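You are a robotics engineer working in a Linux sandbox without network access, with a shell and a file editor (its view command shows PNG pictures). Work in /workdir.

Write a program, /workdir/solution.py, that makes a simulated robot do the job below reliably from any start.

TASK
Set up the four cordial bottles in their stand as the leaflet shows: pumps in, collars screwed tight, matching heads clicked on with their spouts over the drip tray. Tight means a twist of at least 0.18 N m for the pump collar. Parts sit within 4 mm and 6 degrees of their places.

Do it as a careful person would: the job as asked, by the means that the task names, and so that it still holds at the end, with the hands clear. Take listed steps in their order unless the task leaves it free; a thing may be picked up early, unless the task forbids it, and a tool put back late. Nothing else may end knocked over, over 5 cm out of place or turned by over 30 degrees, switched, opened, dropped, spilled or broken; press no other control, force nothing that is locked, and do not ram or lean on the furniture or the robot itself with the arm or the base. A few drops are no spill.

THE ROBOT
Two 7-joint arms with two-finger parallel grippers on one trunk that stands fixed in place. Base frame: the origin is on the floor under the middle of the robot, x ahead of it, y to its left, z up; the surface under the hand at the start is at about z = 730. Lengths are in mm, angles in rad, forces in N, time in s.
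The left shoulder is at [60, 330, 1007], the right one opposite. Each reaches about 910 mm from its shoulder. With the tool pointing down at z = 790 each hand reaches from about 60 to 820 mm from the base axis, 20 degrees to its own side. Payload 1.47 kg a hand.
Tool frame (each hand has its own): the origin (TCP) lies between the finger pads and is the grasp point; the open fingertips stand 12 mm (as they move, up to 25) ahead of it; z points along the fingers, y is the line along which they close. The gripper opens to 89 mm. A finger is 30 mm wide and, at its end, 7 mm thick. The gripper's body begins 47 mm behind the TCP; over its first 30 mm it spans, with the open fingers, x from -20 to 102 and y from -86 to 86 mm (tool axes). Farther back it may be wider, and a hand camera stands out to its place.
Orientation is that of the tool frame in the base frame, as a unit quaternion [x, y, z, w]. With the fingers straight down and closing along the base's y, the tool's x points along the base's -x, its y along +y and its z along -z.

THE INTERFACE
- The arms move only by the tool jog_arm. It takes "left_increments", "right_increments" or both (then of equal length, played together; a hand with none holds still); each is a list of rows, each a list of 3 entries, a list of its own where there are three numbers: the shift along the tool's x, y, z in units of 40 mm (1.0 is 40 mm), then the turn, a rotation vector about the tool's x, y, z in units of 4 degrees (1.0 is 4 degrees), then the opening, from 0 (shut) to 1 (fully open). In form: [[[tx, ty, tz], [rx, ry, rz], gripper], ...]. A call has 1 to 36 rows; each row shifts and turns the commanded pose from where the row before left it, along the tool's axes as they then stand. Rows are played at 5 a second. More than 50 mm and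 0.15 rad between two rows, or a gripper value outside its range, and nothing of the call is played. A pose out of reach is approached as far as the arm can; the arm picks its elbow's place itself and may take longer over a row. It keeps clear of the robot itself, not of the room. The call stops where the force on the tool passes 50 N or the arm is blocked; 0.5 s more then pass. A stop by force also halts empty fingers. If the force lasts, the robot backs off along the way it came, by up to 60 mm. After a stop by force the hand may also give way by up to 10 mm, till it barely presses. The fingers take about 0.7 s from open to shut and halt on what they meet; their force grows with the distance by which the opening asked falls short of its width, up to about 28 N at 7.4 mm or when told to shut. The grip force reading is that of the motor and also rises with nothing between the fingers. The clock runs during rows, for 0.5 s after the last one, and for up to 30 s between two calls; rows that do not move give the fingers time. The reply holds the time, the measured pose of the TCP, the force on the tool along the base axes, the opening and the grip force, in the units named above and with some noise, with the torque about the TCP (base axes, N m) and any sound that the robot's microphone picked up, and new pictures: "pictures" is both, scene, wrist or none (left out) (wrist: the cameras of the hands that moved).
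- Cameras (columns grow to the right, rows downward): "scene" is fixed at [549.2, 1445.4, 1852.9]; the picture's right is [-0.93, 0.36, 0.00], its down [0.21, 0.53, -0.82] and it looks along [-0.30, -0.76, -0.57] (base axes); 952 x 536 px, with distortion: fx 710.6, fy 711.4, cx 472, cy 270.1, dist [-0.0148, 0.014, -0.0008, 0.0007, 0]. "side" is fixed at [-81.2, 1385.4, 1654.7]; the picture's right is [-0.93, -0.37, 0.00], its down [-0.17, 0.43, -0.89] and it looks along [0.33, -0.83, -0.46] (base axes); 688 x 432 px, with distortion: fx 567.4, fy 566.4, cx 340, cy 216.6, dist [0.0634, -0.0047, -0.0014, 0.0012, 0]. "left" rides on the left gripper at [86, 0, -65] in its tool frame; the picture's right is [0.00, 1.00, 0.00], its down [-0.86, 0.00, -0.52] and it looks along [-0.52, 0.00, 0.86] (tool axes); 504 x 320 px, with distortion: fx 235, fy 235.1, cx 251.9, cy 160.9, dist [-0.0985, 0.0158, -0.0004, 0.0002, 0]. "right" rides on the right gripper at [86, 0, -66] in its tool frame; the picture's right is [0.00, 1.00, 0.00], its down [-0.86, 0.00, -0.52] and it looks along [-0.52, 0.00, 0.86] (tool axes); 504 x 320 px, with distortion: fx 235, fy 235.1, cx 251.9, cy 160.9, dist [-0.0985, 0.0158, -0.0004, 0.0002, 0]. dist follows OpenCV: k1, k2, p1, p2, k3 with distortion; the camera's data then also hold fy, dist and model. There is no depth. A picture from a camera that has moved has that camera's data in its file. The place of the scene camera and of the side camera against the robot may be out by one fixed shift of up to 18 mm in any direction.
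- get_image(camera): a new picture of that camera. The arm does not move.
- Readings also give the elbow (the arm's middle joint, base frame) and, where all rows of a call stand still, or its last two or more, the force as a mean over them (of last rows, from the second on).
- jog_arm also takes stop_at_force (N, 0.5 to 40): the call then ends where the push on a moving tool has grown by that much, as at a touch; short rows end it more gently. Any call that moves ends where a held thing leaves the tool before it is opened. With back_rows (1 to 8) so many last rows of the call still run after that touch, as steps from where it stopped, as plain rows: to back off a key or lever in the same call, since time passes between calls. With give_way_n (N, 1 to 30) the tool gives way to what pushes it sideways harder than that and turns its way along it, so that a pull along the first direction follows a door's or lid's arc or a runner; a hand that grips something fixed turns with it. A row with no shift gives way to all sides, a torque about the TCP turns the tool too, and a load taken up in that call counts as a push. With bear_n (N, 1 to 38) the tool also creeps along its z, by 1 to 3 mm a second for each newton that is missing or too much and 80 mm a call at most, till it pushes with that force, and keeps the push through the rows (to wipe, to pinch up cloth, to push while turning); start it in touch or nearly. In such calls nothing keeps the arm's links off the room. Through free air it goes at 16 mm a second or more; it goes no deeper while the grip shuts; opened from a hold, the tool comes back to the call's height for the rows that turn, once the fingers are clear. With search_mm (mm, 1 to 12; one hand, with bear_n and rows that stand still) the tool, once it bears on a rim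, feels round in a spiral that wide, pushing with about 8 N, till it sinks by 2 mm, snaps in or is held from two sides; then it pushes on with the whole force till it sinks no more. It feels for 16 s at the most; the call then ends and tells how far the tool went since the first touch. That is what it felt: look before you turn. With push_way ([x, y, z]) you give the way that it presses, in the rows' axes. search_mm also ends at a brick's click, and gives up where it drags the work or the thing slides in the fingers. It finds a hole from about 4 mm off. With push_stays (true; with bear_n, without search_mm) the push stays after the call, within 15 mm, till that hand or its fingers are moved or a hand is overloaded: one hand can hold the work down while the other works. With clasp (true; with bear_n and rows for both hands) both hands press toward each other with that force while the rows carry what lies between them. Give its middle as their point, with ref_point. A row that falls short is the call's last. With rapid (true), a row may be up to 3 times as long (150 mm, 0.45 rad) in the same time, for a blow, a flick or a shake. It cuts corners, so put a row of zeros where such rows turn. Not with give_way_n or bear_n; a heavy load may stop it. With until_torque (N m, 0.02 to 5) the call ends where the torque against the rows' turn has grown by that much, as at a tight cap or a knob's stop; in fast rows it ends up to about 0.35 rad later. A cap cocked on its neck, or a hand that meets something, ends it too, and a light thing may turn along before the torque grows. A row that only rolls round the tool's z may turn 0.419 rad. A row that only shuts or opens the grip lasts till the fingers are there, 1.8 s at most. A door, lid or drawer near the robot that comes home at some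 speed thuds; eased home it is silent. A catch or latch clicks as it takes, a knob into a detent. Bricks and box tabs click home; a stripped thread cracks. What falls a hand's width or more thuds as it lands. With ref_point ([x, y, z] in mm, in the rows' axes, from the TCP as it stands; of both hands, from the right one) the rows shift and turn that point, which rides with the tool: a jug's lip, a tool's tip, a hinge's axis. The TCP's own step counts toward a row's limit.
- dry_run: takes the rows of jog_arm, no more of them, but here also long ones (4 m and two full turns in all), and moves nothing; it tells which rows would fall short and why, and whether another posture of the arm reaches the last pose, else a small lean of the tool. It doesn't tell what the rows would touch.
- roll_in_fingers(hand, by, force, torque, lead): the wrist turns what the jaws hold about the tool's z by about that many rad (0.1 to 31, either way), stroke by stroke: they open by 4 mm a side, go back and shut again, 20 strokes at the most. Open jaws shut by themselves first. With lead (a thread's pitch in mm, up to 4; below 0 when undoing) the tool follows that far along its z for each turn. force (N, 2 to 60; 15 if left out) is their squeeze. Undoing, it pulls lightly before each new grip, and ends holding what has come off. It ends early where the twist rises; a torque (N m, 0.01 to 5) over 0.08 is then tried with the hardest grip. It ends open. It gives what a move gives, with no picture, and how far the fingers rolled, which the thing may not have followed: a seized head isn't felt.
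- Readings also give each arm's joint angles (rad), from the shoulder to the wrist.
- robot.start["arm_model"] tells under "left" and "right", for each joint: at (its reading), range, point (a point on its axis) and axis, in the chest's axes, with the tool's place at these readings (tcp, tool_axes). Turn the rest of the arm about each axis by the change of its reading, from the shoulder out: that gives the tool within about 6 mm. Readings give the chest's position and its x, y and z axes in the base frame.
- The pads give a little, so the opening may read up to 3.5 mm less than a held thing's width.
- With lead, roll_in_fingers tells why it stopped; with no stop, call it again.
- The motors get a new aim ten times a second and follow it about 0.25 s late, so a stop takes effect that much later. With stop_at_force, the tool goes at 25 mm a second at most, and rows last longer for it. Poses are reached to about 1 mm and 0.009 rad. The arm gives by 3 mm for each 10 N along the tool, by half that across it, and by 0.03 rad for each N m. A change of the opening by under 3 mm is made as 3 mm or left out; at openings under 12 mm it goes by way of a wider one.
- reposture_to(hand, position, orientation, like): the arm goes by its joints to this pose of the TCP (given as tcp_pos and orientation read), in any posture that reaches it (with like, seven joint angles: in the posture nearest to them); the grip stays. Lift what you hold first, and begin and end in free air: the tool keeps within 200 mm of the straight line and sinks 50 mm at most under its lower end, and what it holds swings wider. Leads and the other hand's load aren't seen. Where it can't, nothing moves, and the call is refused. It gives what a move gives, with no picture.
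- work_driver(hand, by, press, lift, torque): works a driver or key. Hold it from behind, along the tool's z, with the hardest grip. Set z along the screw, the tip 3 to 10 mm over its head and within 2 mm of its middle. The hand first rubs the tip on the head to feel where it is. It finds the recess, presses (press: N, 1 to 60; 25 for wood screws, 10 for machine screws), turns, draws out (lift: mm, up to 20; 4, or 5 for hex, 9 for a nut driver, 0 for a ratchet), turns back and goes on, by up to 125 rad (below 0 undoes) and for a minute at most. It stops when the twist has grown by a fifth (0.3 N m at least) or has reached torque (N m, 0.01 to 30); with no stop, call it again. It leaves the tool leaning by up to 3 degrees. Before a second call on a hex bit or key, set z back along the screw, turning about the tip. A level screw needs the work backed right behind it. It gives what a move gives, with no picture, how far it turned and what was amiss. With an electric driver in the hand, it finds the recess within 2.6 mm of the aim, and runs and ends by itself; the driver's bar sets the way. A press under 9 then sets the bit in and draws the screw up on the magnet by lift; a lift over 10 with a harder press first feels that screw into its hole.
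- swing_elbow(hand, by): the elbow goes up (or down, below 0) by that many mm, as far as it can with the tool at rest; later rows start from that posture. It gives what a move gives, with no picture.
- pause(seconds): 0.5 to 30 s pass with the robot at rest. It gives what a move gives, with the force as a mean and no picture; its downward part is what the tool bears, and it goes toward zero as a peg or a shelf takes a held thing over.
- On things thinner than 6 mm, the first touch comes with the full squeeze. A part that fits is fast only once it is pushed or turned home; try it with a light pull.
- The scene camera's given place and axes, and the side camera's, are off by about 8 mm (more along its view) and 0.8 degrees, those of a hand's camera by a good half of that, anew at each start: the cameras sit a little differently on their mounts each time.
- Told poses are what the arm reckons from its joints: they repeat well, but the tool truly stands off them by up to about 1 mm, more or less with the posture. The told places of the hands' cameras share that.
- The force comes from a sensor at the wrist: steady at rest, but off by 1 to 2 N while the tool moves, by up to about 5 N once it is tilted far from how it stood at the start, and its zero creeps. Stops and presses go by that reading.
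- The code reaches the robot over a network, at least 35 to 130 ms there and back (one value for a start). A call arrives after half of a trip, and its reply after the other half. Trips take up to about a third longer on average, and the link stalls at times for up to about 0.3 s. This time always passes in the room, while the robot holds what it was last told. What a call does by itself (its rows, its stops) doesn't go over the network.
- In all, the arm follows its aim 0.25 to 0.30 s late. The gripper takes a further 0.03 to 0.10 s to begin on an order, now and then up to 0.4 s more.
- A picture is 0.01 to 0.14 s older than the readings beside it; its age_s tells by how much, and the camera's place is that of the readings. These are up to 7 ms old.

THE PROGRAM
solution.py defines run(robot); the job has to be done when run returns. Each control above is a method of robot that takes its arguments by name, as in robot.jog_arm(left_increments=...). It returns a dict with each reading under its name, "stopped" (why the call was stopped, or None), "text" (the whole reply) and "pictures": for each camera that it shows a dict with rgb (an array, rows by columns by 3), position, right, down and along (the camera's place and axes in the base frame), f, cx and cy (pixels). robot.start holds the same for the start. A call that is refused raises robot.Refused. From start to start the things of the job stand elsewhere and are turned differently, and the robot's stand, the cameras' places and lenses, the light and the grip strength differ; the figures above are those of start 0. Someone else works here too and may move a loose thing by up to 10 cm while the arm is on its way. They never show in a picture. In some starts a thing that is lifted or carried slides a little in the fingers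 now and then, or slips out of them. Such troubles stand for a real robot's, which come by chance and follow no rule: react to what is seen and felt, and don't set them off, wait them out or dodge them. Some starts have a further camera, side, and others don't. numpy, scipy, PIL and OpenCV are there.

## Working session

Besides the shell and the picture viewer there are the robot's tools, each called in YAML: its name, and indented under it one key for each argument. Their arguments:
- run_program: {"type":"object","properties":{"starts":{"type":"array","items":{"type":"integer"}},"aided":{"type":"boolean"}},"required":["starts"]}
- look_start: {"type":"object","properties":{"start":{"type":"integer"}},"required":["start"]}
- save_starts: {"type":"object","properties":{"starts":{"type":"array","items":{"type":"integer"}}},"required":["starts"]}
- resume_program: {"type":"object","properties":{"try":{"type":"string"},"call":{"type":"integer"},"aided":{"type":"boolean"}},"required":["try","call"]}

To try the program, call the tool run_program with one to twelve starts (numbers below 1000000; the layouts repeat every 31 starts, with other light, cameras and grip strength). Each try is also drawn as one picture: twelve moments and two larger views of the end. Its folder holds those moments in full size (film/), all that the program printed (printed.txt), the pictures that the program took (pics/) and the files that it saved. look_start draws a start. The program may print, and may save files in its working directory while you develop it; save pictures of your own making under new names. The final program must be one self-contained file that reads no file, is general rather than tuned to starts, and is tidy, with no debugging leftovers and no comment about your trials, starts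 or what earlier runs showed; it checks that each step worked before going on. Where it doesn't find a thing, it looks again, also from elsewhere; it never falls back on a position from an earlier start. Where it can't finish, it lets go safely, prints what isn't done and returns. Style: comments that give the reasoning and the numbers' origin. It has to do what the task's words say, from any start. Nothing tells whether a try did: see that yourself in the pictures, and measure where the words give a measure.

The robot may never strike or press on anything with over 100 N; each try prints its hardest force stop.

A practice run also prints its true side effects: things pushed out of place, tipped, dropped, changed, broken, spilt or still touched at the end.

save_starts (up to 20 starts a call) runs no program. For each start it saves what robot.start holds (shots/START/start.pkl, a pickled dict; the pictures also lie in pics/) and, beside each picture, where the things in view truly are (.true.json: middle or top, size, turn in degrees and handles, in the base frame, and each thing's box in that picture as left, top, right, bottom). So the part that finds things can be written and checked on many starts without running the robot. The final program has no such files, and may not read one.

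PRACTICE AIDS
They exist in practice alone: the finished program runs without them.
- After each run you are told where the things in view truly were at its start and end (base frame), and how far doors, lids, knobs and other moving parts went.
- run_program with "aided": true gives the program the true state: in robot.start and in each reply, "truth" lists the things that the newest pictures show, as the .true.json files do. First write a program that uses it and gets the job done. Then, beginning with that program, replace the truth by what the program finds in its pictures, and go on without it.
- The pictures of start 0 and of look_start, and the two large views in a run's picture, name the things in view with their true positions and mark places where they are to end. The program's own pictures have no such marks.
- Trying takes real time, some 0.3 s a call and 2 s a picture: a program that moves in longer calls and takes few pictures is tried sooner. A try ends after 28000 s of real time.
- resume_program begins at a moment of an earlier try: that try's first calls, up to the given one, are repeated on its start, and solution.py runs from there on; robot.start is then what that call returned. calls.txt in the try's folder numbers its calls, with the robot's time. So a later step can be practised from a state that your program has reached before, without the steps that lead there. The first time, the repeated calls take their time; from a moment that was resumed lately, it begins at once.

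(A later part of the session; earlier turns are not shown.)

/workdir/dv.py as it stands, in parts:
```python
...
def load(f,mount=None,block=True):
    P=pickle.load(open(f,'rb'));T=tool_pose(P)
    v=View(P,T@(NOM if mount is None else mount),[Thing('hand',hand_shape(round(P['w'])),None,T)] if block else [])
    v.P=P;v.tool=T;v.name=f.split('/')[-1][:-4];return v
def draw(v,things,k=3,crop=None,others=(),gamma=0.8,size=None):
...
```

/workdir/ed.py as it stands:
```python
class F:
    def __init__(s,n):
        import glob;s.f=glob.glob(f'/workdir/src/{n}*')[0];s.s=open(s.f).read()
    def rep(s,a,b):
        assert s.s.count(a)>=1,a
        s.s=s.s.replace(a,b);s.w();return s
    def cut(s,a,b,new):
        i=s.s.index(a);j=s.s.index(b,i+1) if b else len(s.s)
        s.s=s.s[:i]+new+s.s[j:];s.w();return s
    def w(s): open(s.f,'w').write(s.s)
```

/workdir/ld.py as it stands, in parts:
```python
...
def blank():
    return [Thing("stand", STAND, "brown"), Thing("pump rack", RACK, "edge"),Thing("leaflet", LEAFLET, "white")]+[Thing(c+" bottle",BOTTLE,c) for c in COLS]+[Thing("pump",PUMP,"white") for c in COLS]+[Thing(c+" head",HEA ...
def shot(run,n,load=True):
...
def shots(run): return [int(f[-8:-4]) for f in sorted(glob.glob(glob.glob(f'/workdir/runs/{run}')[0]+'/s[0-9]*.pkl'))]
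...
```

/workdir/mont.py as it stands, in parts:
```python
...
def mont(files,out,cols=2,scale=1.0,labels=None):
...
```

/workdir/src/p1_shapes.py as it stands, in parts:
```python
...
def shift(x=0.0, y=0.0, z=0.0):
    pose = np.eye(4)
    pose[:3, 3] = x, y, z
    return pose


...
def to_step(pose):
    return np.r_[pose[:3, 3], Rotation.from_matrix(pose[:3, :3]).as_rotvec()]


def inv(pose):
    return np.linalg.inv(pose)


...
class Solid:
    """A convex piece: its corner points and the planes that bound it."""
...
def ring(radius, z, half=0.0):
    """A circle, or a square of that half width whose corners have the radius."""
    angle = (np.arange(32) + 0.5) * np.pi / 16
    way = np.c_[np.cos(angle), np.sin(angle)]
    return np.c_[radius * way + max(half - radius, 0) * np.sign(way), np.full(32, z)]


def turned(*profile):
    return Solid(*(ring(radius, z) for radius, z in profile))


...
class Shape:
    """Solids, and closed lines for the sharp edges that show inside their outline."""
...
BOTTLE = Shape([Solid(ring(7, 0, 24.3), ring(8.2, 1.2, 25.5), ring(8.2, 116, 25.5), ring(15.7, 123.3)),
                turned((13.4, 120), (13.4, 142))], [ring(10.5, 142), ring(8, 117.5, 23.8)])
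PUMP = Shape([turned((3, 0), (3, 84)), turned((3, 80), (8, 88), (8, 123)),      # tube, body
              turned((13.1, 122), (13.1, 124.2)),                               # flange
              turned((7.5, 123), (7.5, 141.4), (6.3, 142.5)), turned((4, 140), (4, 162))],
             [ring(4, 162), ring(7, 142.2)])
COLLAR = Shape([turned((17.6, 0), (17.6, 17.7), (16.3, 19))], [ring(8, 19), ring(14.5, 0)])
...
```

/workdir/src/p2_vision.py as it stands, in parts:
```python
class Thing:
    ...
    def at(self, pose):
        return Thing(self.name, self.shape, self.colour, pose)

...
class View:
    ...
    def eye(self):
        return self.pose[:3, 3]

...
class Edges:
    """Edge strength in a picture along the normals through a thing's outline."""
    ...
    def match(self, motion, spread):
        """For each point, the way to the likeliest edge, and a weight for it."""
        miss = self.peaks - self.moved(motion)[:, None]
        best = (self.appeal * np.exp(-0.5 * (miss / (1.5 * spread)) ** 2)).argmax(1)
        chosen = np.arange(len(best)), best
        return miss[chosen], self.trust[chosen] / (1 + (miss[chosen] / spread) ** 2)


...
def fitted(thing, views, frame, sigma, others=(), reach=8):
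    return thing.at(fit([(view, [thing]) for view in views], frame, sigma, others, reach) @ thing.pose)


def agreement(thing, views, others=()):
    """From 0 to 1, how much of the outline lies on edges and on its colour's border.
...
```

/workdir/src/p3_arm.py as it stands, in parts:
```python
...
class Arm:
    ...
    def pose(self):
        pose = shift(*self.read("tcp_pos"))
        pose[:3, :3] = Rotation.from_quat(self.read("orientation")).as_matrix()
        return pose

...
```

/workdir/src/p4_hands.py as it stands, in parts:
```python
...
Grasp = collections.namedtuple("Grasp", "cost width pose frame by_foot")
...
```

```bash
cd /workdir && grep -h "hold#" runs/013_start*/log.txt | grep -v "change \[-\?0\.[0-9] -\?0\.[0-9] -\?0\.0" | cut -c1-200; cat > t6.py <<'E'
from ld import *
ims=[]
for r,n in (('013_start9',225),('013_start9',228),('013_start19',274),('013_start2',203)):
    n=min(shots(r),key=lambda k:abs(k-n))
    v=shot(r,n,False);t=v.T[v.D['load']];G=Grasp(*v.D['grasp']);o=[x for x in v.T if x is not t and x.pose is not None]
    nom=t.at(v.D['pose']@inv(G.pose));fr=nom.pose@G.frame
    a=fitted(nom,[v],fr,(1,.2,0,0,0,.02),o,8);b=fitted(nom.at(fr@shift(6,0,-6)@inv(G.frame)),[v],fr,(4,.2,4,0,.1,.1),o,13)
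    for g in (a,b):
        print(r,n,to_step(inv(fr)@g.pose@G.frame).round(2),round(agreement(g,[v],o),2));ims.append(draw(v,[g],crop=a,size=380,others=o))
mont(ims,'v/a.png',4,1)
E
python3 t6.py
```

```text
[37 100s]   hold#3 teal bottle change [-0.2 0.1 3.8 | 0.0 0.3 -0.3] vs nominal [0.0 0.1 3.5 | 0.0 -0.0 -0.3] agr 0.29 ERR [ 1.1 -0.3  3.4] tilt 0
[167 328s]   hold#30 green bottle change [-0.6 -0.4 1.9 | 0.3 -1.1 -2.2] vs nominal [-0.1 -0.3 1.9 | 0.3 -1.1 -2.5] agr 0.33 ERR [ 0.7 -0.   1.4] tilt 0
[192 361s]   hold#37 red bottle change [-0.9 0.1 2.3 | 0.1 -0.5 -0.7] vs nominal [-1.1 0.1 2.7 | 0.1 -0.6 -0.7] agr 0.46 ERR [ 1.5 -0.2  2. ] tilt 0
[196 368s]   hold#38 red bottle change [0.3 0.4 1.9 | 0.6 -0.1 4.2] vs nominal [-0.7 0.5 4.7 | 0.6 -0.7 3.5] agr 0.45 ERR [-0.7 -1.3  4.1] tilt 1
[199 372s]   hold#40 red bottle change [0.9 -0.3 -1.3 | -0.3 1.4 -2.1] vs nominal [0.2 0.2 3.4 | 0.3 0.6 1.4] agr 0.51 ERR [-0.2 -0.5  3.2] tilt 1
[217 396s]   hold#45 yellow bottle change [-0.2 -0.1 3.4 | 0.1 0.3 -0.6] vs nominal [-0.4 -0.1 3.8 | 0.1 0.3 -0.6] agr 0.60 ERR [ 0.6 -0.3  3.2] tilt 0
[257 462s]   hold#61 pump change [-1.0 -0.1 -0.0 | -0.0 -0.0 -0.0] vs nominal [-0.6 -0.1 -0.2 | -0.0 0.2 -0.0] agr 0.60 ERR [-0.7  0.4 -0.5] tilt 0
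[273 491s]   hold#69 pump change [1.5 -0.0 0.0 | -0.0 0.0 0.0] vs nominal [0.8 -0.0 0.4 | -0.0 0.4 0.0] agr 0.55 ERR [-1.5  0.4 -0.3] tilt 0
[296 528s]   hold#81 pump change [1.3 -0.1 0.0 | -0.0 0.0 0.0] vs nominal [1.1 -0.1 0.1 | -0.0 0.2 0.0] agr 0.46 ERR [-1.7 -0.2 -0.8] tilt 0
[342 611s]   hold#103 collar change [-0.6 -0.0 0.6 | 0.0 -1.7 -0.0] vs nominal [-0.8 -0.0 1.0 | 0.0 -1.9 -0.0] agr 0.55 ERR [0.  0.4 1. ] tilt 0
[376 727s]   hold#127 collar change [-1.1 -0.0 1.0 | -0.0 -0.0 0.0] vs nominal [-0.8 -0.0 1.0 | -0.0 -0.0 0.0] agr 0.46 ERR [-1.1  0.7  0.6] tilt 0
[37 100s]   hold#3 teal bottle change [0.6 0.1 2.5 | 0.0 0.5 -1.7] vs nominal [0.9 0.1 2.6 | -0.0 0.8 -1.7] agr 0.44 ERR [-0.2 -0.4  2.4] tilt 0
[61 135s]   hold#11 green bottle change [0.5 0.0 1.7 | 0.1 0.7 -0.4] vs nominal [0.5 0.0 1.9 | 0.1 0.8 -0.4] agr 0.33 ERR [-0.1 -0.5  1.4] tilt 0
[93 180s]   hold#22 red bottle change [-1.3 0.2 0.3 | -0.2 -3.1 1.8] vs nominal [-0.8 0.2 0.5 | -0.3 -3.2 1.3] agr 0.33 ERR [ 0.4 -0.3  0.8] tilt 0
[115 211s]   hold#28 yellow bottle change [-1.4 -0.0 3.7 | 0.0 0.4 0.0] vs nominal [-1.0 0.2 4.0 | 0.0 0.4 -1.0] agr 0.56 ERR [ 0.7 -0.6  3.8] tilt 0
[184 329s]   hold#42 yellow bottle change [0.6 -0.0 -0.6 | 0.0 -0.2 -0.2] vs nominal [-0.5 -0.1 3.4 | 0.0 0.2 -0.6] agr 0.41 ERR [1.1 0.4 2.9] tilt 1
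[204 380s]   hold#49 pump change [2.7 -0.1 -4.1 | 0.0 0.8 -0.0] vs nominal [2.5 -0.1 -3.9 | 0.0 0.6 -0.0] agr 0.56 ERR [-1.7  0.4 -4.8] tilt 1
[254 459s]   hold#73 pump change [4.6 0.1 -3.4 | 0.0 2.3 -0.0] vs nominal [4.8 0.1 -2.8 | 0.0 2.0 -0.0] agr 0.56 ERR [-2.5 -0.3 -3.8] tilt 1
[283 498s]   hold#89 pump change [3.1 -0.1 -4.0 | 0.0 2.8 -0.0] vs nominal [4.0 -0.0 -3.4 | -0.0 2.8 -0.0] agr 0.50 ERR [-1.8 -1.6 -4.2] tilt 0
[37 104s]   hold#3 teal bottle change [1.0 0.1 1.3 | -0.0 1.1 -0.1] vs nominal [1.3 0.1 0.8 | -0.0 1.2 -0.1] agr 0.48 ERR [-1.  -0.2  1.4] tilt 0
[62 136s]   hold#11 green bottle change [2.6 -0.2 0.8 | 0.3 1.0 -2.3] vs nominal [2.7 -0.2 1.4 | 0.3 1.2 -2.3] agr 0.41 ERR [-0.7  0.3  0.3] tilt 0
[87 173s]   hold#19 red bottle change [1.7 0.1 0.7 | 0.0 0.9 0.4] vs nominal [2.0 0.1 0.3 | -0.0 0.9 0.4] agr 0.60 ERR [-0.4 -1.1  0.8] tilt 0
[91 180s]   hold#20 red bottle change [-0.2 -0.3 -6.6 | 0.0 0.2 -2.1] vs nominal [1.6 -0.2 -6.3 | -0.0 1.1 -1.7] agr 0.55 ERR [0.2 0.5 1.2] tilt 1
[112 210s]   hold#27 yellow bottle change [3.2 -0.2 0.7 | -0.0 1.2 0.3] vs nominal [2.8 -0.2 0.7 | -0.0 1.4 0.3] agr 0.59 ERR [-1.3  0.2  1. ] tilt 0
[37 102s]   hold#3 teal bottle change [1.7 -0.2 1.5 | 0.2 0.9 -1.2] vs nominal [1.3 -0.2 1.1 | 0.2 1.2 -1.2] agr 0.60 ERR [-1.2 -0.2  1. ] tilt 0
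[69 144s]   hold#14 green bottle change [-0.9 -0.1 3.7 | -0.1 -0.0 -0.6] vs nominal [-0.5 -0.2 3.7 | -0.1 0.2 0.1] agr 0.43 ERR [ 0.3 -1.2  3.7] tilt 0
[172 323s]   hold#38 yellow bottle change [-1.0 -0.2 3.5 | -0.0 0.1 0.0] vs nominal [-0.7 -0.1 3.8 | 0.0 0.2 -0.2] agr 0.53 ERR [-0.2 -0.3  3.9] tilt 0
[200 369s]   hold#49 pump change [1.8 0.0 -2.5 | -0.0 -0.1 -0.0] vs nominal [1.9 0.0 -2.1 | -0.0 0.1 -0.0] agr 0.57 ERR [-2.  -0.3 -3.2] tilt 0
[225 408s]   hold#61 pump change [3.9 0.2 -3.7 | 0.0 2.2 -0.0] vs nominal [3.2 0.2 -4.0 | 0.0 2.6 -0.0] agr 0.64 ERR [-2.9  0.1 -3.9] tilt 0
[279 517s]   hold#76 pump change [4.1 0.2 -3.6 | 0.0 2.1 -0.0] vs nominal [3.5 0.2 -3.1 | 0.0 2.5 -0.0] agr 0.61 ERR [-2.1  0.8 -4. ] tilt 0
[309 563s]   hold#92 pump change [2.2 0.2 -3.0 | -0.0 1.4 0.0] vs nominal [3.1 0.3 -3.3 | -0.0 1.7 0.0] agr 0.59 ERR [-2.8 -1.8 -3.8] tilt 0
[326 598s]   hold#98 collar change [-0.9 -0.0 1.0 | 0.0 -1.3 0.0] vs nominal [-1.1 -0.0 0.6 | 0.0 -1.0 0.0] agr 0.57 ERR [0.2 1.  1.1] tilt 0
013_start9 225 [0.12 0.09 0.   0.   0.   0.  ] 0.53
013_start9 225 [ 3.43  0.22 -4.25  0.    0.05  0.  ] 0.64
013_start9 228 [0.19 0.09 0.   0.   0.   0.  ] 0.49
013_start9 228 [ 3.15  0.24 -3.96  0.    0.05  0.  ] 0.53
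013_start19 273 [ 0.49 -0.03 -0.   -0.    0.    0.  ] 0.48
013_start19 273 [ 3.87  0.11 -3.49 -0.    0.05  0.  ] 0.55
013_start2 204 [ 0.78 -0.05 -0.    0.    0.   -0.  ] 0.49
013_start2 204 [ 3.29 -0.05 -5.22  0.    0.02 -0.  ] 0.58
```

View /workdir/v/a.png

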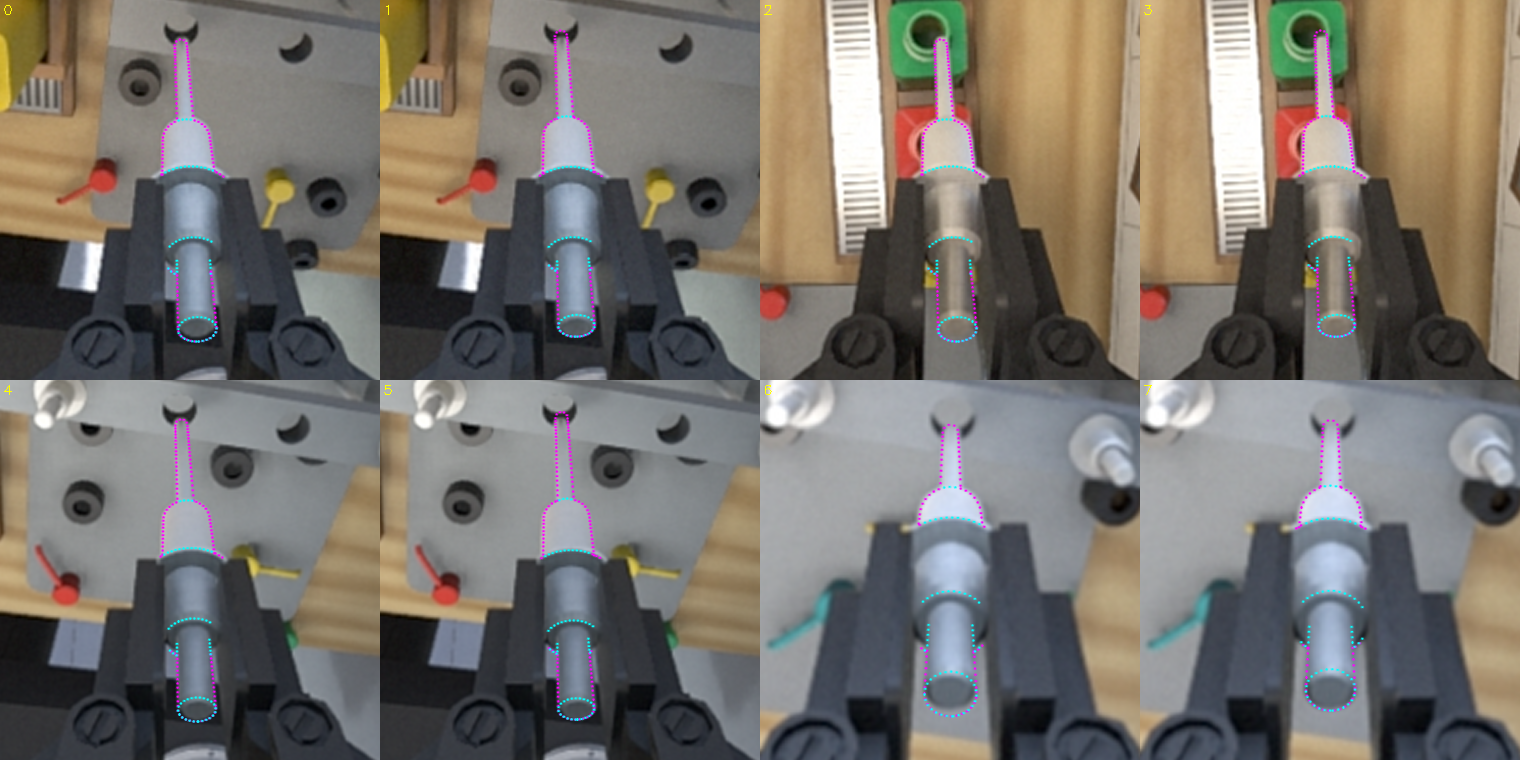

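```bash
cd /workdir && cat > c4.py <<'E'
from ld import *
# residual of model edges, in mm, binned by model height, for held parts at nominal pose
def held(runs,shape):
    for r in runs:
        for n in shots(r)[9:]:
            D=pickle.load(open(glob.glob(f'runs/{r}')[0]+f'/s{n:04d}.pkl','rb'))
            if D['load'] is None or blank()[D['load']].shape is not shape: continue
            v=shot(r,n,False);t=v.T[D['load']];G=Grasp(*D['grasp'])
            v.nom=t.at(D['pose']@inv(G.pose));v.fr=v.nom.pose@G.frame;v.G=G;v.r=r;v.o=[x for x in v.T if x is not t and x.pose is not None]
            yield v
def pump(p):
    rt,z0,z1,rb,rf,zf,rh,zh,ch,rs,zs,cs=p
    return Shape([turned((rt,0),(rt,84)),turned((rt,z0),(rb,z1),(rb,123)),turned((rf,122),(rf,zf)),turned((rh,123),(rh,zh-ch),(rh-ch,zh)),turned((rs,140),(rs,zs-cs),(rs-cs,zs))],[ring(rs-cs,zs),ring(rh-ch/2,zh-ch/2+.2),ring(rh,zf+.1)])
if __name__=='__main__':
    V=list(held(['013_start19','013_start2','013_start9'],PUMP))[::2]
    p=np.array([3,80,88,7.6,13.1,124.2,7.5,142.2,1.1,3.8,162,.8])
    def score(p):
        sh=pump(p);s=0;c=0
        for v in V:
            e=Edges(Thing('',sh,'white',v.cur),v,(),2);m,w=e.match(np.eye(4),.8);s+=w.sum();c+=len(w)
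        return s/c
    for v in V: v.cur=v.nom.pose
    for it in range(3):
        sh=pump(p)
        for v in V: v.cur=fitted(Thing('',sh,'white',v.nom.pose),[v],v.fr,(.3,.2,.1,0,.002,0),(),4).pose
        for i in range(len(p)):
            ds=np.array([-1,-.5,-.25,0,.25,.5,1])*(2 if i in(1,2) else .8)/(1+it)
            sc=[score(p+d*np.eye(len(p))[i]) if p[i]+d>0.05 else 0 for d in ds];p[i]+=ds[np.argmax(sc)]
        print(p.round(2),score(p),flush=True)
    sh=pump(p)
    for v in V:
        g=fitted(Thing('',sh,'white',v.fr@shift(6,0,-6)@inv(v.G.frame)),[v],v.fr,(4,.2,4,0,.1,0),v.o,13);print(v.r,v.n,to_step(inv(v.fr)@g.pose@v.G.frame).round(2),round(agreement(g,[v],v.o),2),round(agreement(g.at(v.cur),[v],v.o),2))
    ims=[]
    for v in (V[0],V[8],V[-1]):
        t=Thing('',sh,'white',v.cur);c=Thing('',Shape(sh.solids[2:]),None,v.cur);ims+=[draw(v,[],crop=c,size=500),draw(v,[t],crop=c,size=500)]
    mont(ims[::2]+ims[1::2],'v/a.png',3,1)
E
time python3 c4.py
```

```text
[  3.2  78.   87.    8.4  12.3 123.4   7.5 141.4   0.9   4.  162.    1. ] 0.5953285299795565
[  3.2   77.75  88.     8.3   12.4  123.     7.5  141.4    0.8    4.   162.2    1.1 ] 0.6534353546772592
[  3.2   78.42  88.33   8.3   12.4  122.93   7.5  141.13   0.73   4.   162.27   1.03] 0.6672152238689486
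013_start19 249 [ 0.18 -0.06 -0.23 -0.    0.   -0.  ] 0.67 0.67
013_start19 257 [ 0.13 -0.01 -0.33 -0.    0.   -0.  ] 0.65 0.64
013_start19 276 [ 3.94  0.06 -4.98 -0.    0.02  0.  ] 0.53 0.54
013_start19 296 [ 0.46 -0.04  0.06 -0.   -0.   -0.  ] 0.58 0.58
013_start19 302 [ 3.11 -0.02 -2.94 -0.    0.09  0.  ] 0.41 0.51
013_start19 322 [ 0.4  -0.02 -0.65 -0.   -0.01 -0.  ] 0.66 0.62
013_start2 204 [ 0.07 -0.04  0.5   0.   -0.01 -0.  ] 0.68 0.66
013_start2 212 [ 0.23  0.    0.13  0.   -0.01  0.  ] 0.68 0.67
013_start2 233 [ 0.93 -0.01 -1.05 -0.   -0.01 -0.  ] 0.58 0.56
013_start2 254 [ 1.87  0.06 -0.02  0.   -0.    0.  ] 0.6 0.59
013_start2 260 [ 2.35  0.14 -0.65  0.    0.    0.  ] 0.5 0.49
013_start2 280 [ 3.51 -0.08 -3.53 -0.    0.1  -0.  ] 0.49 0.57
013_start9 200 [ 0.54 -0.04  0.64 -0.   -0.01 -0.  ] 0.68 0.67
013_start9 208 [ 0.58 -0.01  0.39 -0.   -0.   -0.  ] 0.61 0.6
013_start9 228 [ 2.73  0.27 -4.76  0.    0.02  0.  ] 0.54 0.52
013_start9 247 [ 0.42  0.04 -1.18  0.    0.01  0.  ] 0.62 0.6
013_start9 254 [ 0.22  0.08 -0.85  0.    0.01  0.  ] 0.51 0.52
013_start9 259 [ 0.2   0.06 -0.82  0.    0.01  0.  ] 0.64 0.62
013_start9 279 [ 0.53  0.05 -0.14  0.    0.01  0.  ] 0.64 0.63
013_start9 285 [ 0.58  0.07 -0.21  0.    0.01  0.  ] 0.55 0.55
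013_start9 306 [ 0.35  0.02 -0.46  0.    0.01  0.  ] 0.66 0.65
real	0m9.172s
user	0m9.032s
sys	0m0.176s
```

View /workdir/v/a.png

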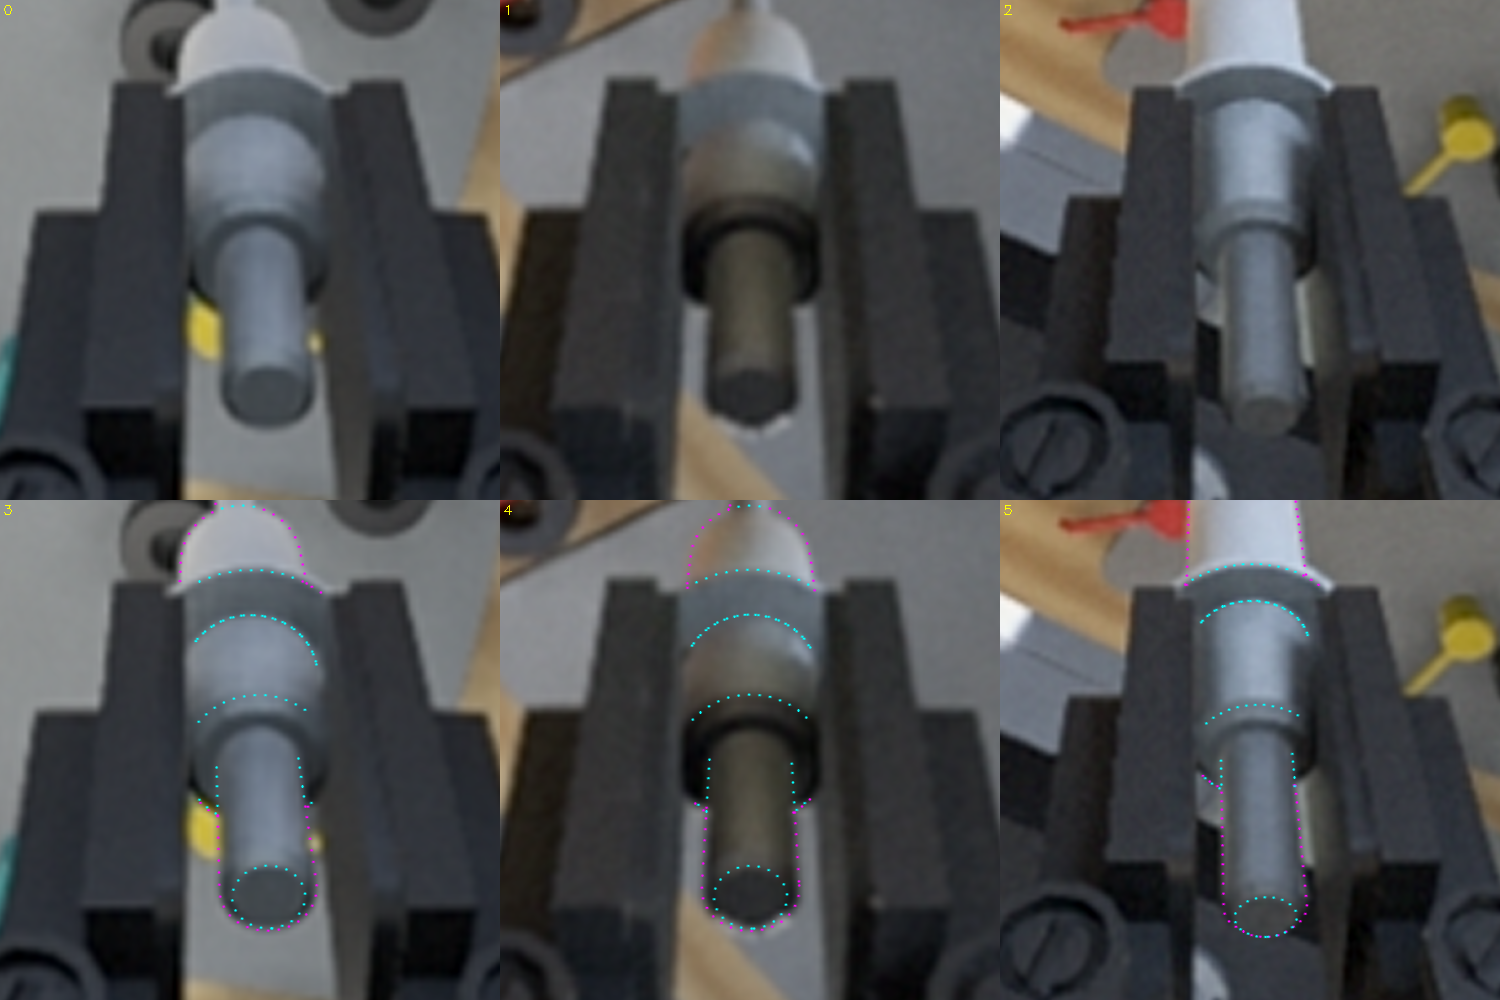

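```bash
cd /workdir && python3 - <<'E'
from ed import F
F('p1').cut('PUMP = Shape(','COLLAR = Shape','''PUMP = Shape([turned((3.2, 0), (3.2, 84)), turned((3.2, 78.5), (8.3, 88.3), (8.3, 123)),    # tube, body
              turned((13.1, 121.6), (13.1, 122.6), (12.4, 123.3)),                          # flange
              turned((7.5, 123), (7.5, 140.5), (6.7, 141.3)), turned((4, 140), (4, 161.1), (3, 162.1))],
             [ring(3, 162.1), ring(7.1, 141.1), ring(7.5, 123.3), ring(12.4, 123.3)])
''')
E
cat > c5.py <<'E'
from c4 import *
ims=[]
for sh in (BOTTLE,COLLAR):
  V=list(held(['013_start19','013_start2','013_start9','013_start5'],sh))
  V=V[::max(1,len(V)//22)]
  for i,v in enumerate(V):
    a=fitted(v.nom,[v],v.fr,(1,.2,0,0,0,.02),v.o,8)
    G=[fitted(v.nom.at(v.fr@shift(x,0,z)@inv(v.G.frame)),[v],v.fr,(4,.2,4,0,.1,.1),v.o,13) for x,z in((0,0),(6,-6),(-6,6))]
    g=max(G,key=lambda g:agreement(g,[v],v.o))
    print(v.r,v.n,(to_step(inv(v.fr)@a.pose@v.G.frame)*[1,1,1,57,57,57]).round(1),round(agreement(a,[v],v.o),2),(to_step(inv(v.fr)@g.pose@v.G.frame)*[1,1,1,57,57,57]).round(1),round(agreement(g,[v],v.o),2))
    if i in (0,len(V)//2,len(V)-2): ims+=[draw(v,[],crop=a,size=380),draw(v,[v.nom],crop=a,size=380)]
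mont(ims,'v/a.png',4,1)
E
time python3 c5.py
```

```text
013_start19 37 [ 0.5  0.1  0.   0.  -0.  -0.4] 0.25 [-0.1  0.1  2.5  0.  -0.3 -0.3] 0.21
013_start19 51 [ 0.7 -0.1  0.  -0.  -0.  -0.2] 0.31 [-0.1 -0.   1.  -0.  -0.4 -0.2] 0.29
013_start19 68 [ 0.7  0.1  0.   0.  -0.  -0.5] 0.33 [-0.1  0.1  1.2  0.  -0.6 -0.4] 0.39
013_start19 90 [ 0.7  0.   0.   0.  -0.  -0.2] 0.34 [ 0.1 -0.   0.8  0.  -0.4 -0.4] 0.37
013_start19 107 [ 1.  -0.   0.   0.   0.   0.1] 0.35 [ 0.4 -0.1  0.8 -0.  -0.2 -0.1] 0.36
013_start19 119 [ 1.1  0.  -0.   0.  -0.  -0.1] 0.45 [-0.3  0.1  0.2  0.  -1.  -0.8] 0.36
013_start19 142 [ 1.1 -0.1  0.  -0.   0.  -0.1] 0.32 [ 0.2  0.1  1.3 -0.  -0.2  0.8] 0.27
013_start19 167 [ 0.9  0.1  0.   0.   0.  -1.1] 0.36 [ 0.1  0.   1.  -0.  -0.1 -0.5] 0.28
013_start19 196 [ 0.5  0.2  0.   0.   0.  -0.7] 0.39 [-0.7  0.1  1.9  0.  -0.4 -0.4] 0.46
013_start19 221 [ 0.2  0.1  0.   0.   0.  -0.5] 0.37 [-0.3  0.   0.9 -0.  -0.  -1.2] 0.47
013_start2 37 [ 0.8  0.2  0.   0.   0.  -0.9] 0.39 [ 0.   0.1  1.1  0.  -0.1 -1.5] 0.44
013_start2 61 [ 0.1  0.2  0.   0.   0.  -1.6] 0.29 [-0.8  0.1  1.   0.  -0.2 -1.7] 0.28
013_start2 86 [ 1.2  0.   0.  -0.  -0.  -0.1] 0.63 [ 0.7 -0.   0.7 -0.  -0.4 -0.2] 0.65
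013_start2 111 [ 0.6  0.2  0.   0.   0.  -1.3] 0.57 [-0.4  0.2  1.2  0.  -0.4 -1.5] 0.6
013_start2 125 [ 0.4  0.1  0.   0.   0.  -0.7] 0.34 [-0.7  0.1  2.8  0.   0.2 -0.9] 0.28
013_start2 144 [ 0.6  0.1 -0.  -0.  -0.  -0.5] 0.34 [-2.   0.   5.9  0.  -0.5  0. ] 0.42
013_start2 166 [ 0.4  0.1  0.   0.   0.  -0.2] 0.43 [-1.8  0.1  1.1  0.  -1.2 -0.6] 0.35
013_start2 184 [ 0.2  0.1  0.   0.   0.  -0.5] 0.37 [-1.   0.   0.   0.  -0.4 -0.4] 0.26
013_start9 44 [-0.1  0.1  0.   0.   0.  -0.6] 0.45 [-0.8 -0.   0.9  0.  -0.1 -1.1] 0.45
013_start9 69 [ 0.4  0.1  0.  -0.   0.  -0.1] 0.49 [-1.1 -0.1  0.4 -0.  -0.7  0.9] 0.3
013_start9 91 [ 0.5  0.   0.  -0.   0.   0.7] 0.49 [-0.8 -0.1  1.6 -0.  -0.4  0.2] 0.56
013_start9 97 [ 0.1  0.   0.  -0.  -0.   0.3] 0.45 [-0.9 -0.1  1.8 -0.  -0.4  0. ] 0.6
013_start9 125 [ 0.7  0.2  0.   0.   0.  -0.4] 0.5 [-1.1 -0.1  0.5 -0.  -0.7  0.9] 0.31
013_start9 151 [ 0.8  0.5  0.  -0.  -0.   0.5] 0.43 [ 0.8 -0.   1.9  0.  -1.7  0.2] 0.4
013_start9 175 [ 0.2 -0.3  0.  -0.   0.   0.7] 0.43 [-1.5 -0.1  2.1 -0.  -0.6 -0.3] 0.52
013_start5 41 [-0.2  0.   0.   0.  -0.  -0.4] 0.35 [-1.1 -0.   1.1  0.  -0.5 -0.5] 0.33
013_start5 66 [ 1.3  0.1  0.  -0.   0.  -1. ] 0.48 [-0.3 -0.2  1.9 -0.  -0.5 -1.2] 0.47
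013_start5 91 [-0.5 -0.1 -0.  -0.   0.   0.6] 0.34 [ 0.  -0.1 -5.8 -0.   0.1  0.1] 0.52
013_start5 116 [ 1.  -0.2  0.  -0.   0.   1.3] 0.43 [ 0.  -0.1  1.1 -0.  -0.1  0.9] 0.56
013_start19 342 [ 0.2 -0.   0.   0.  -0.  -0. ] 0.43 [-0.7 -0.   0.9  0.  -2.  -0. ] 0.55
013_start19 345 [ 0.2 -0.1  0.   0.  -0.  -0. ] 0.41 [-0.6 -0.   0.9 -0.  -1.9 -0. ] 0.48
013_start19 348 [ 0.2 -0.1  0.   0.  -0.  -0. ] 0.45 [-0.7 -0.   0.9  0.  -1.9 -0. ] 0.52
013_start19 376 [ 0.  0.  0.  0. -0.  0.] 0.46 [-0.4 -0.   0.5  0.  -1.7 -0. ] 0.49
013_start19 379 [ 0.1 -0.   0.   0.  -0.   0. ] 0.47 [-0.4 -0.   0.4  0.  -1.7 -0. ] 0.48
013_start19 382 [ 0.1 -0.   0.   0.  -0.   0. ] 0.5 [-0.3 -0.1  0.3  0.  -1.8 -0. ] 0.51
013_start2 300 [-0.  0. -0. -0. -0. -0.] 0.48 [ 0.1  0.  -0.3  0.  -0.6  0. ] 0.5
013_start2 303 [ 0.1  0.   0.  -0.  -0.  -0. ] 0.47 [ 0.  -0.   0.1 -0.  -0.5 -0. ] 0.47
013_start2 306 [-0.1 -0.   0.  -0.  -0.  -0. ] 0.4 [-0.1 -0.   0.  -0.  -0.1 -0. ] 0.4
013_start2 335 [-0.8 -0.1 -0.   0.   0.   0. ] 0.1 [-0.9 -0.1  0.1  0.   6.4  0. ] 0.1
013_start9 326 [-0.5  0.   0.   0.  -0.   0. ] 0.56 [-1.  -0.   0.5  0.  -1.1  0. ] 0.57
013_start9 329 [-0.5 -0.   0.   0.  -0.   0. ] 0.43 [-1.  -0.   0.5  0.  -1.2  0. ] 0.46
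013_start9 332 [-0.5  0.   0.   0.  -0.   0. ] 0.49 [-1.1 -0.   0.5  0.  -1.2 -0. ] 0.5
real	0m4.130s
user	0m4.051s
sys	0m0.420s
```

View /workdir/v/a.png

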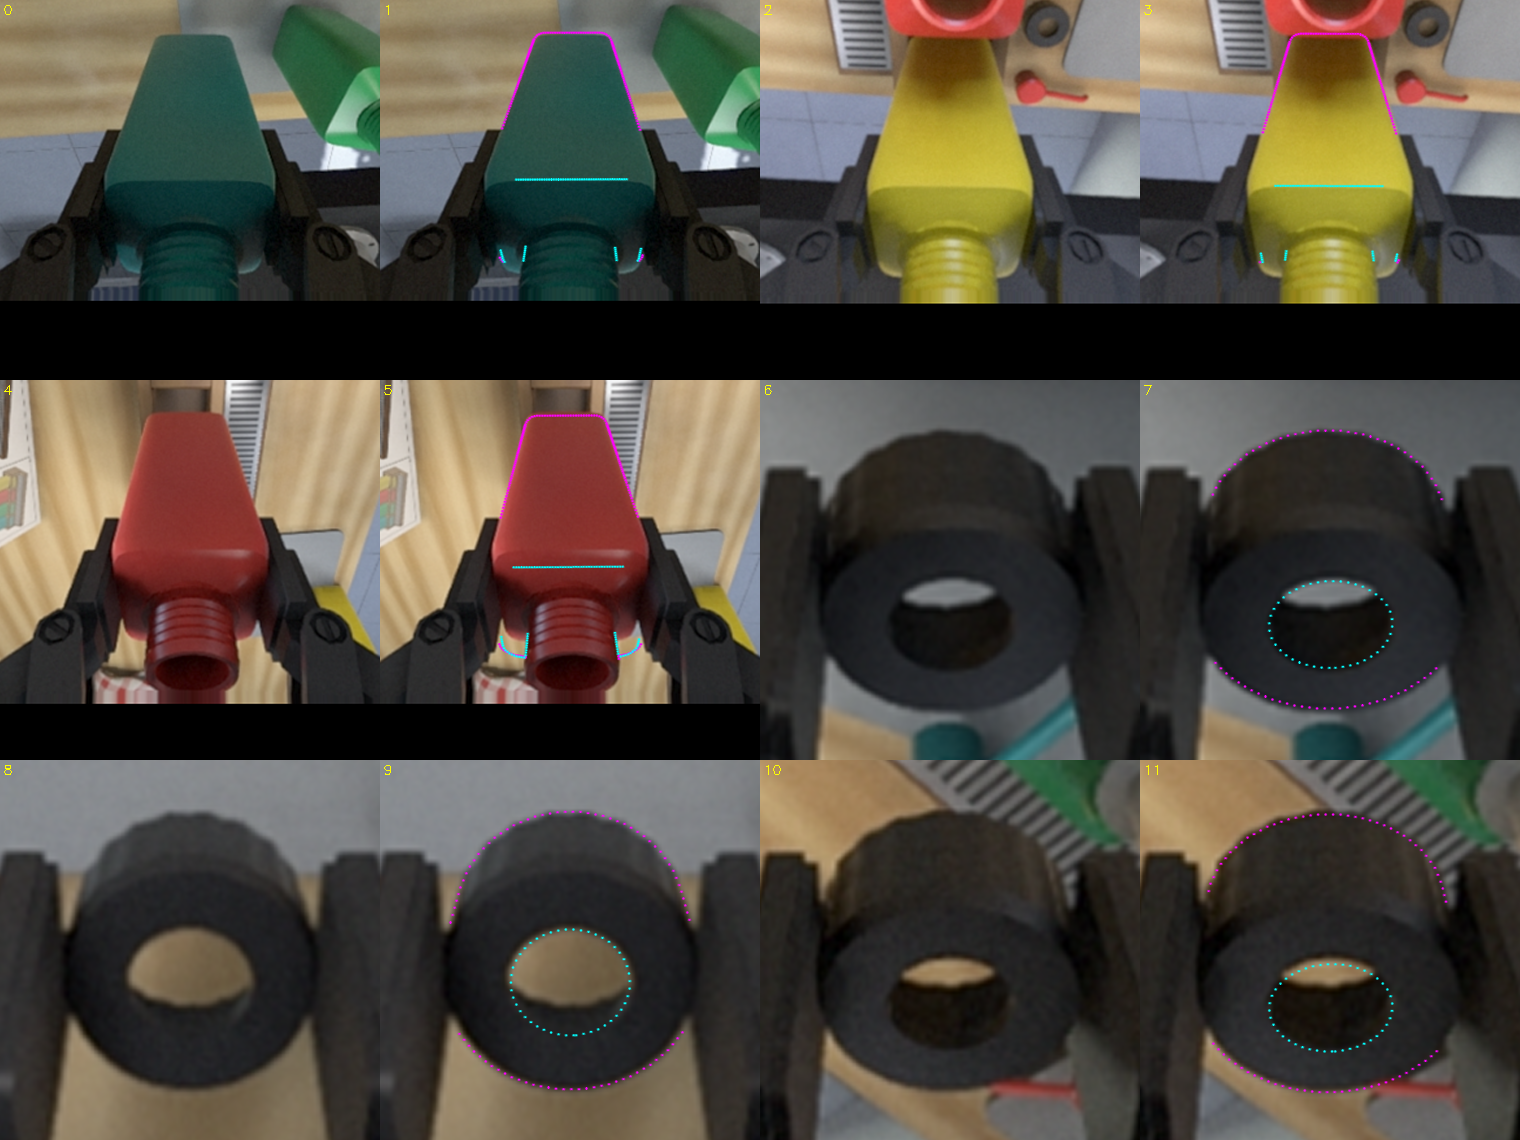

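```bash
cd /workdir && cat > c6.py <<'E'
from c4 import *
R=['013_start19','013_start2','013_start9']
V=list(held(R,BOTTLE))[::4]
for v in V: v.blk=()
def bottle(p):
    h0,z1,h,zs,hl,zl,rn,zn,rc=p
    return Shape([Solid(ring(rc-h+h0,0,h0),ring(rc,z1,h),ring(rc,zs,h),ring(rn,zn)),turned((13.4,120),(13.4,142))],[ring(10.5,142),ring(8,zl,hl)])
p=np.array([24.3,1.2,25.5,116,23.8,117.5,15.7,123.3,8.2])
def score(p):
    sh=bottle(p);s=0;c=0
    for v in V:
        e=Edges(Thing('',sh,'white',v.cur),v,(),2);m,w=e.match(np.eye(4),.8);s+=w.sum();c+=len(w)
    return s/c
for it in range(3):
    sh=bottle(p)
    for v in V: v.cur=fitted(Thing('',sh,v.nom.colour,v.nom.pose),[v],v.fr,(.02,.2,.02,0.003,0,.01),(),4).pose
    for i in range(len(p)):
        ds=np.array([-1,-.5,-.25,0,.25,.5,1])*(1.2)/(1+it)
        sc=[score(p+d*np.eye(len(p))[i]) if p[i]+d>0.05 else 0 for d in ds];p[i]+=ds[np.argmax(sc)]
    print(p.round(2),score(p),flush=True)
E
python3 c6.py; grep -B12 -A1 "^\[335" runs/013_start2/log.txt | head -20 | cut -c1-200; python3 ld.py 013_start2 1.3 b 335 115 118 125
```

```text
[ 23.1   2.4  25.5 117.2  22.6 116.3  16.3 124.5   8.2] 0.5871506124983856
[ 22.5    2.55  25.5  116.6   22.   115.7   16.6  125.1    8.05] 0.5988880963706307
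[ 22.1    2.35  25.5  116.6   21.6  115.3   16.8  125.3    8.05] 0.6003223651736183
[325 647s] TAKE collar right cost 19.5 grasp 9.0 foot 0 tool (598.1 -113.9 767.5 y-165.0 t45.0) way [-0.68 -0.18  0.71]
[326 648s]      . r jog_  (400.0 -420.1 1069.9 y15.2 t11.9) w 52.0 F [ 0.1 -0.4  0.4] T [ 0.08  0.01 -0.01] 
[327 651s]      . r repo  (497.7 -148.8 1033.1 y-164.6 t44.9) w 52.0 F [ 0.3 -0.5  0.9] T [0.02 0.11 0.07] 
[328 653s]      . r repo  (554.0 -125.8 813.4 y-164.9 t44.9) w 52.0 F [ 0.4 -0.7  1. ] T [0.03 0.13 0.09] 
[329 654s]      . r jog_  (553.3 -126.0 813.3 y-165.0 t44.9) w 52.0 F [ 0.4 -0.7  0.9] T [0.04 0.12 0.1 ] 
[329 654s]   refit#117 collar (604.7 -111.8 736.0 y0.0 t0.0) d [-0.5  0.2  0. ] agr [0.35 0.26] ERR [-0.3  0.2  0.5] tilt 0
[330 656s]      . r jog_ {'stop_at_force': 6} (578.8 -118.7 787.3 y-164.6 t45.1) w 52.0 F [ 0.2 -0.9  0.7] T [0.06 0.09 0.11] 
[331 656s]      . r jog_  (578.7 -118.7 787.4 y-164.6 t45.1) w 52.0 F [ 0.2 -0.8  0.7] T [0.05 0.08 0.1 ] 
[331 656s]   refit#118 collar (604.7 -111.8 736.0 y0.0 t0.0) d [ 0. -0.  0.] agr [0.33 0.27] ERR [-0.3  0.2  0.5] tilt 0
[332 658s]      . r jog_ {'stop_at_force': 6} (597.4 -114.1 767.7 y-165.6 t44.9) w 52.0 F [ 0.4 -0.7  0.9] T [0.04 0.13 0.1 ] 
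[333 660s]      . r jog_  (597.4 -114.0 767.7 y-165.6 t44.9) w 35.2 F [ 0.3 -0.6  1. ] T [0.02 0.13 0.08] 
[334 661s]      . r jog_  (553.0 -126.3 812.9 y-165.6 t44.8) w 35.2 F [ 0.1 -0.5  0.5] T [0.03 0.07 0.06] 
[335 662s]      . r jog_  (553.5 -126.0 812.9 y-165.6 t44.9) w 35.2 F [ 0.1 -0.4  0.6] T [0.02 0.08 0.06] 
[335 662s]   hold#119 collar change [-0.6 -0.1 -0.0 | 0.0 0.0 0.0] vs nominal [-0.9 -0.1 -0.2 | 0.0 0.1 0.0] agr 0.11 ERR [ 0.4  0.2 -0.3] tilt 0
[335 662s] PLACE right cost 10.5 grasp 9.0 foot 0 tool (559.1 63.4 911.7 y-101.6 t44.9) way [0. 0. 1.]
[335 662s] MISHAP the right arm refused a move: it found no way there; nothing moved
[335 662s] Traceback (most recent call last):
  File "solution.py", line 649, in call
--
    arm.swing(pose, joints)
```

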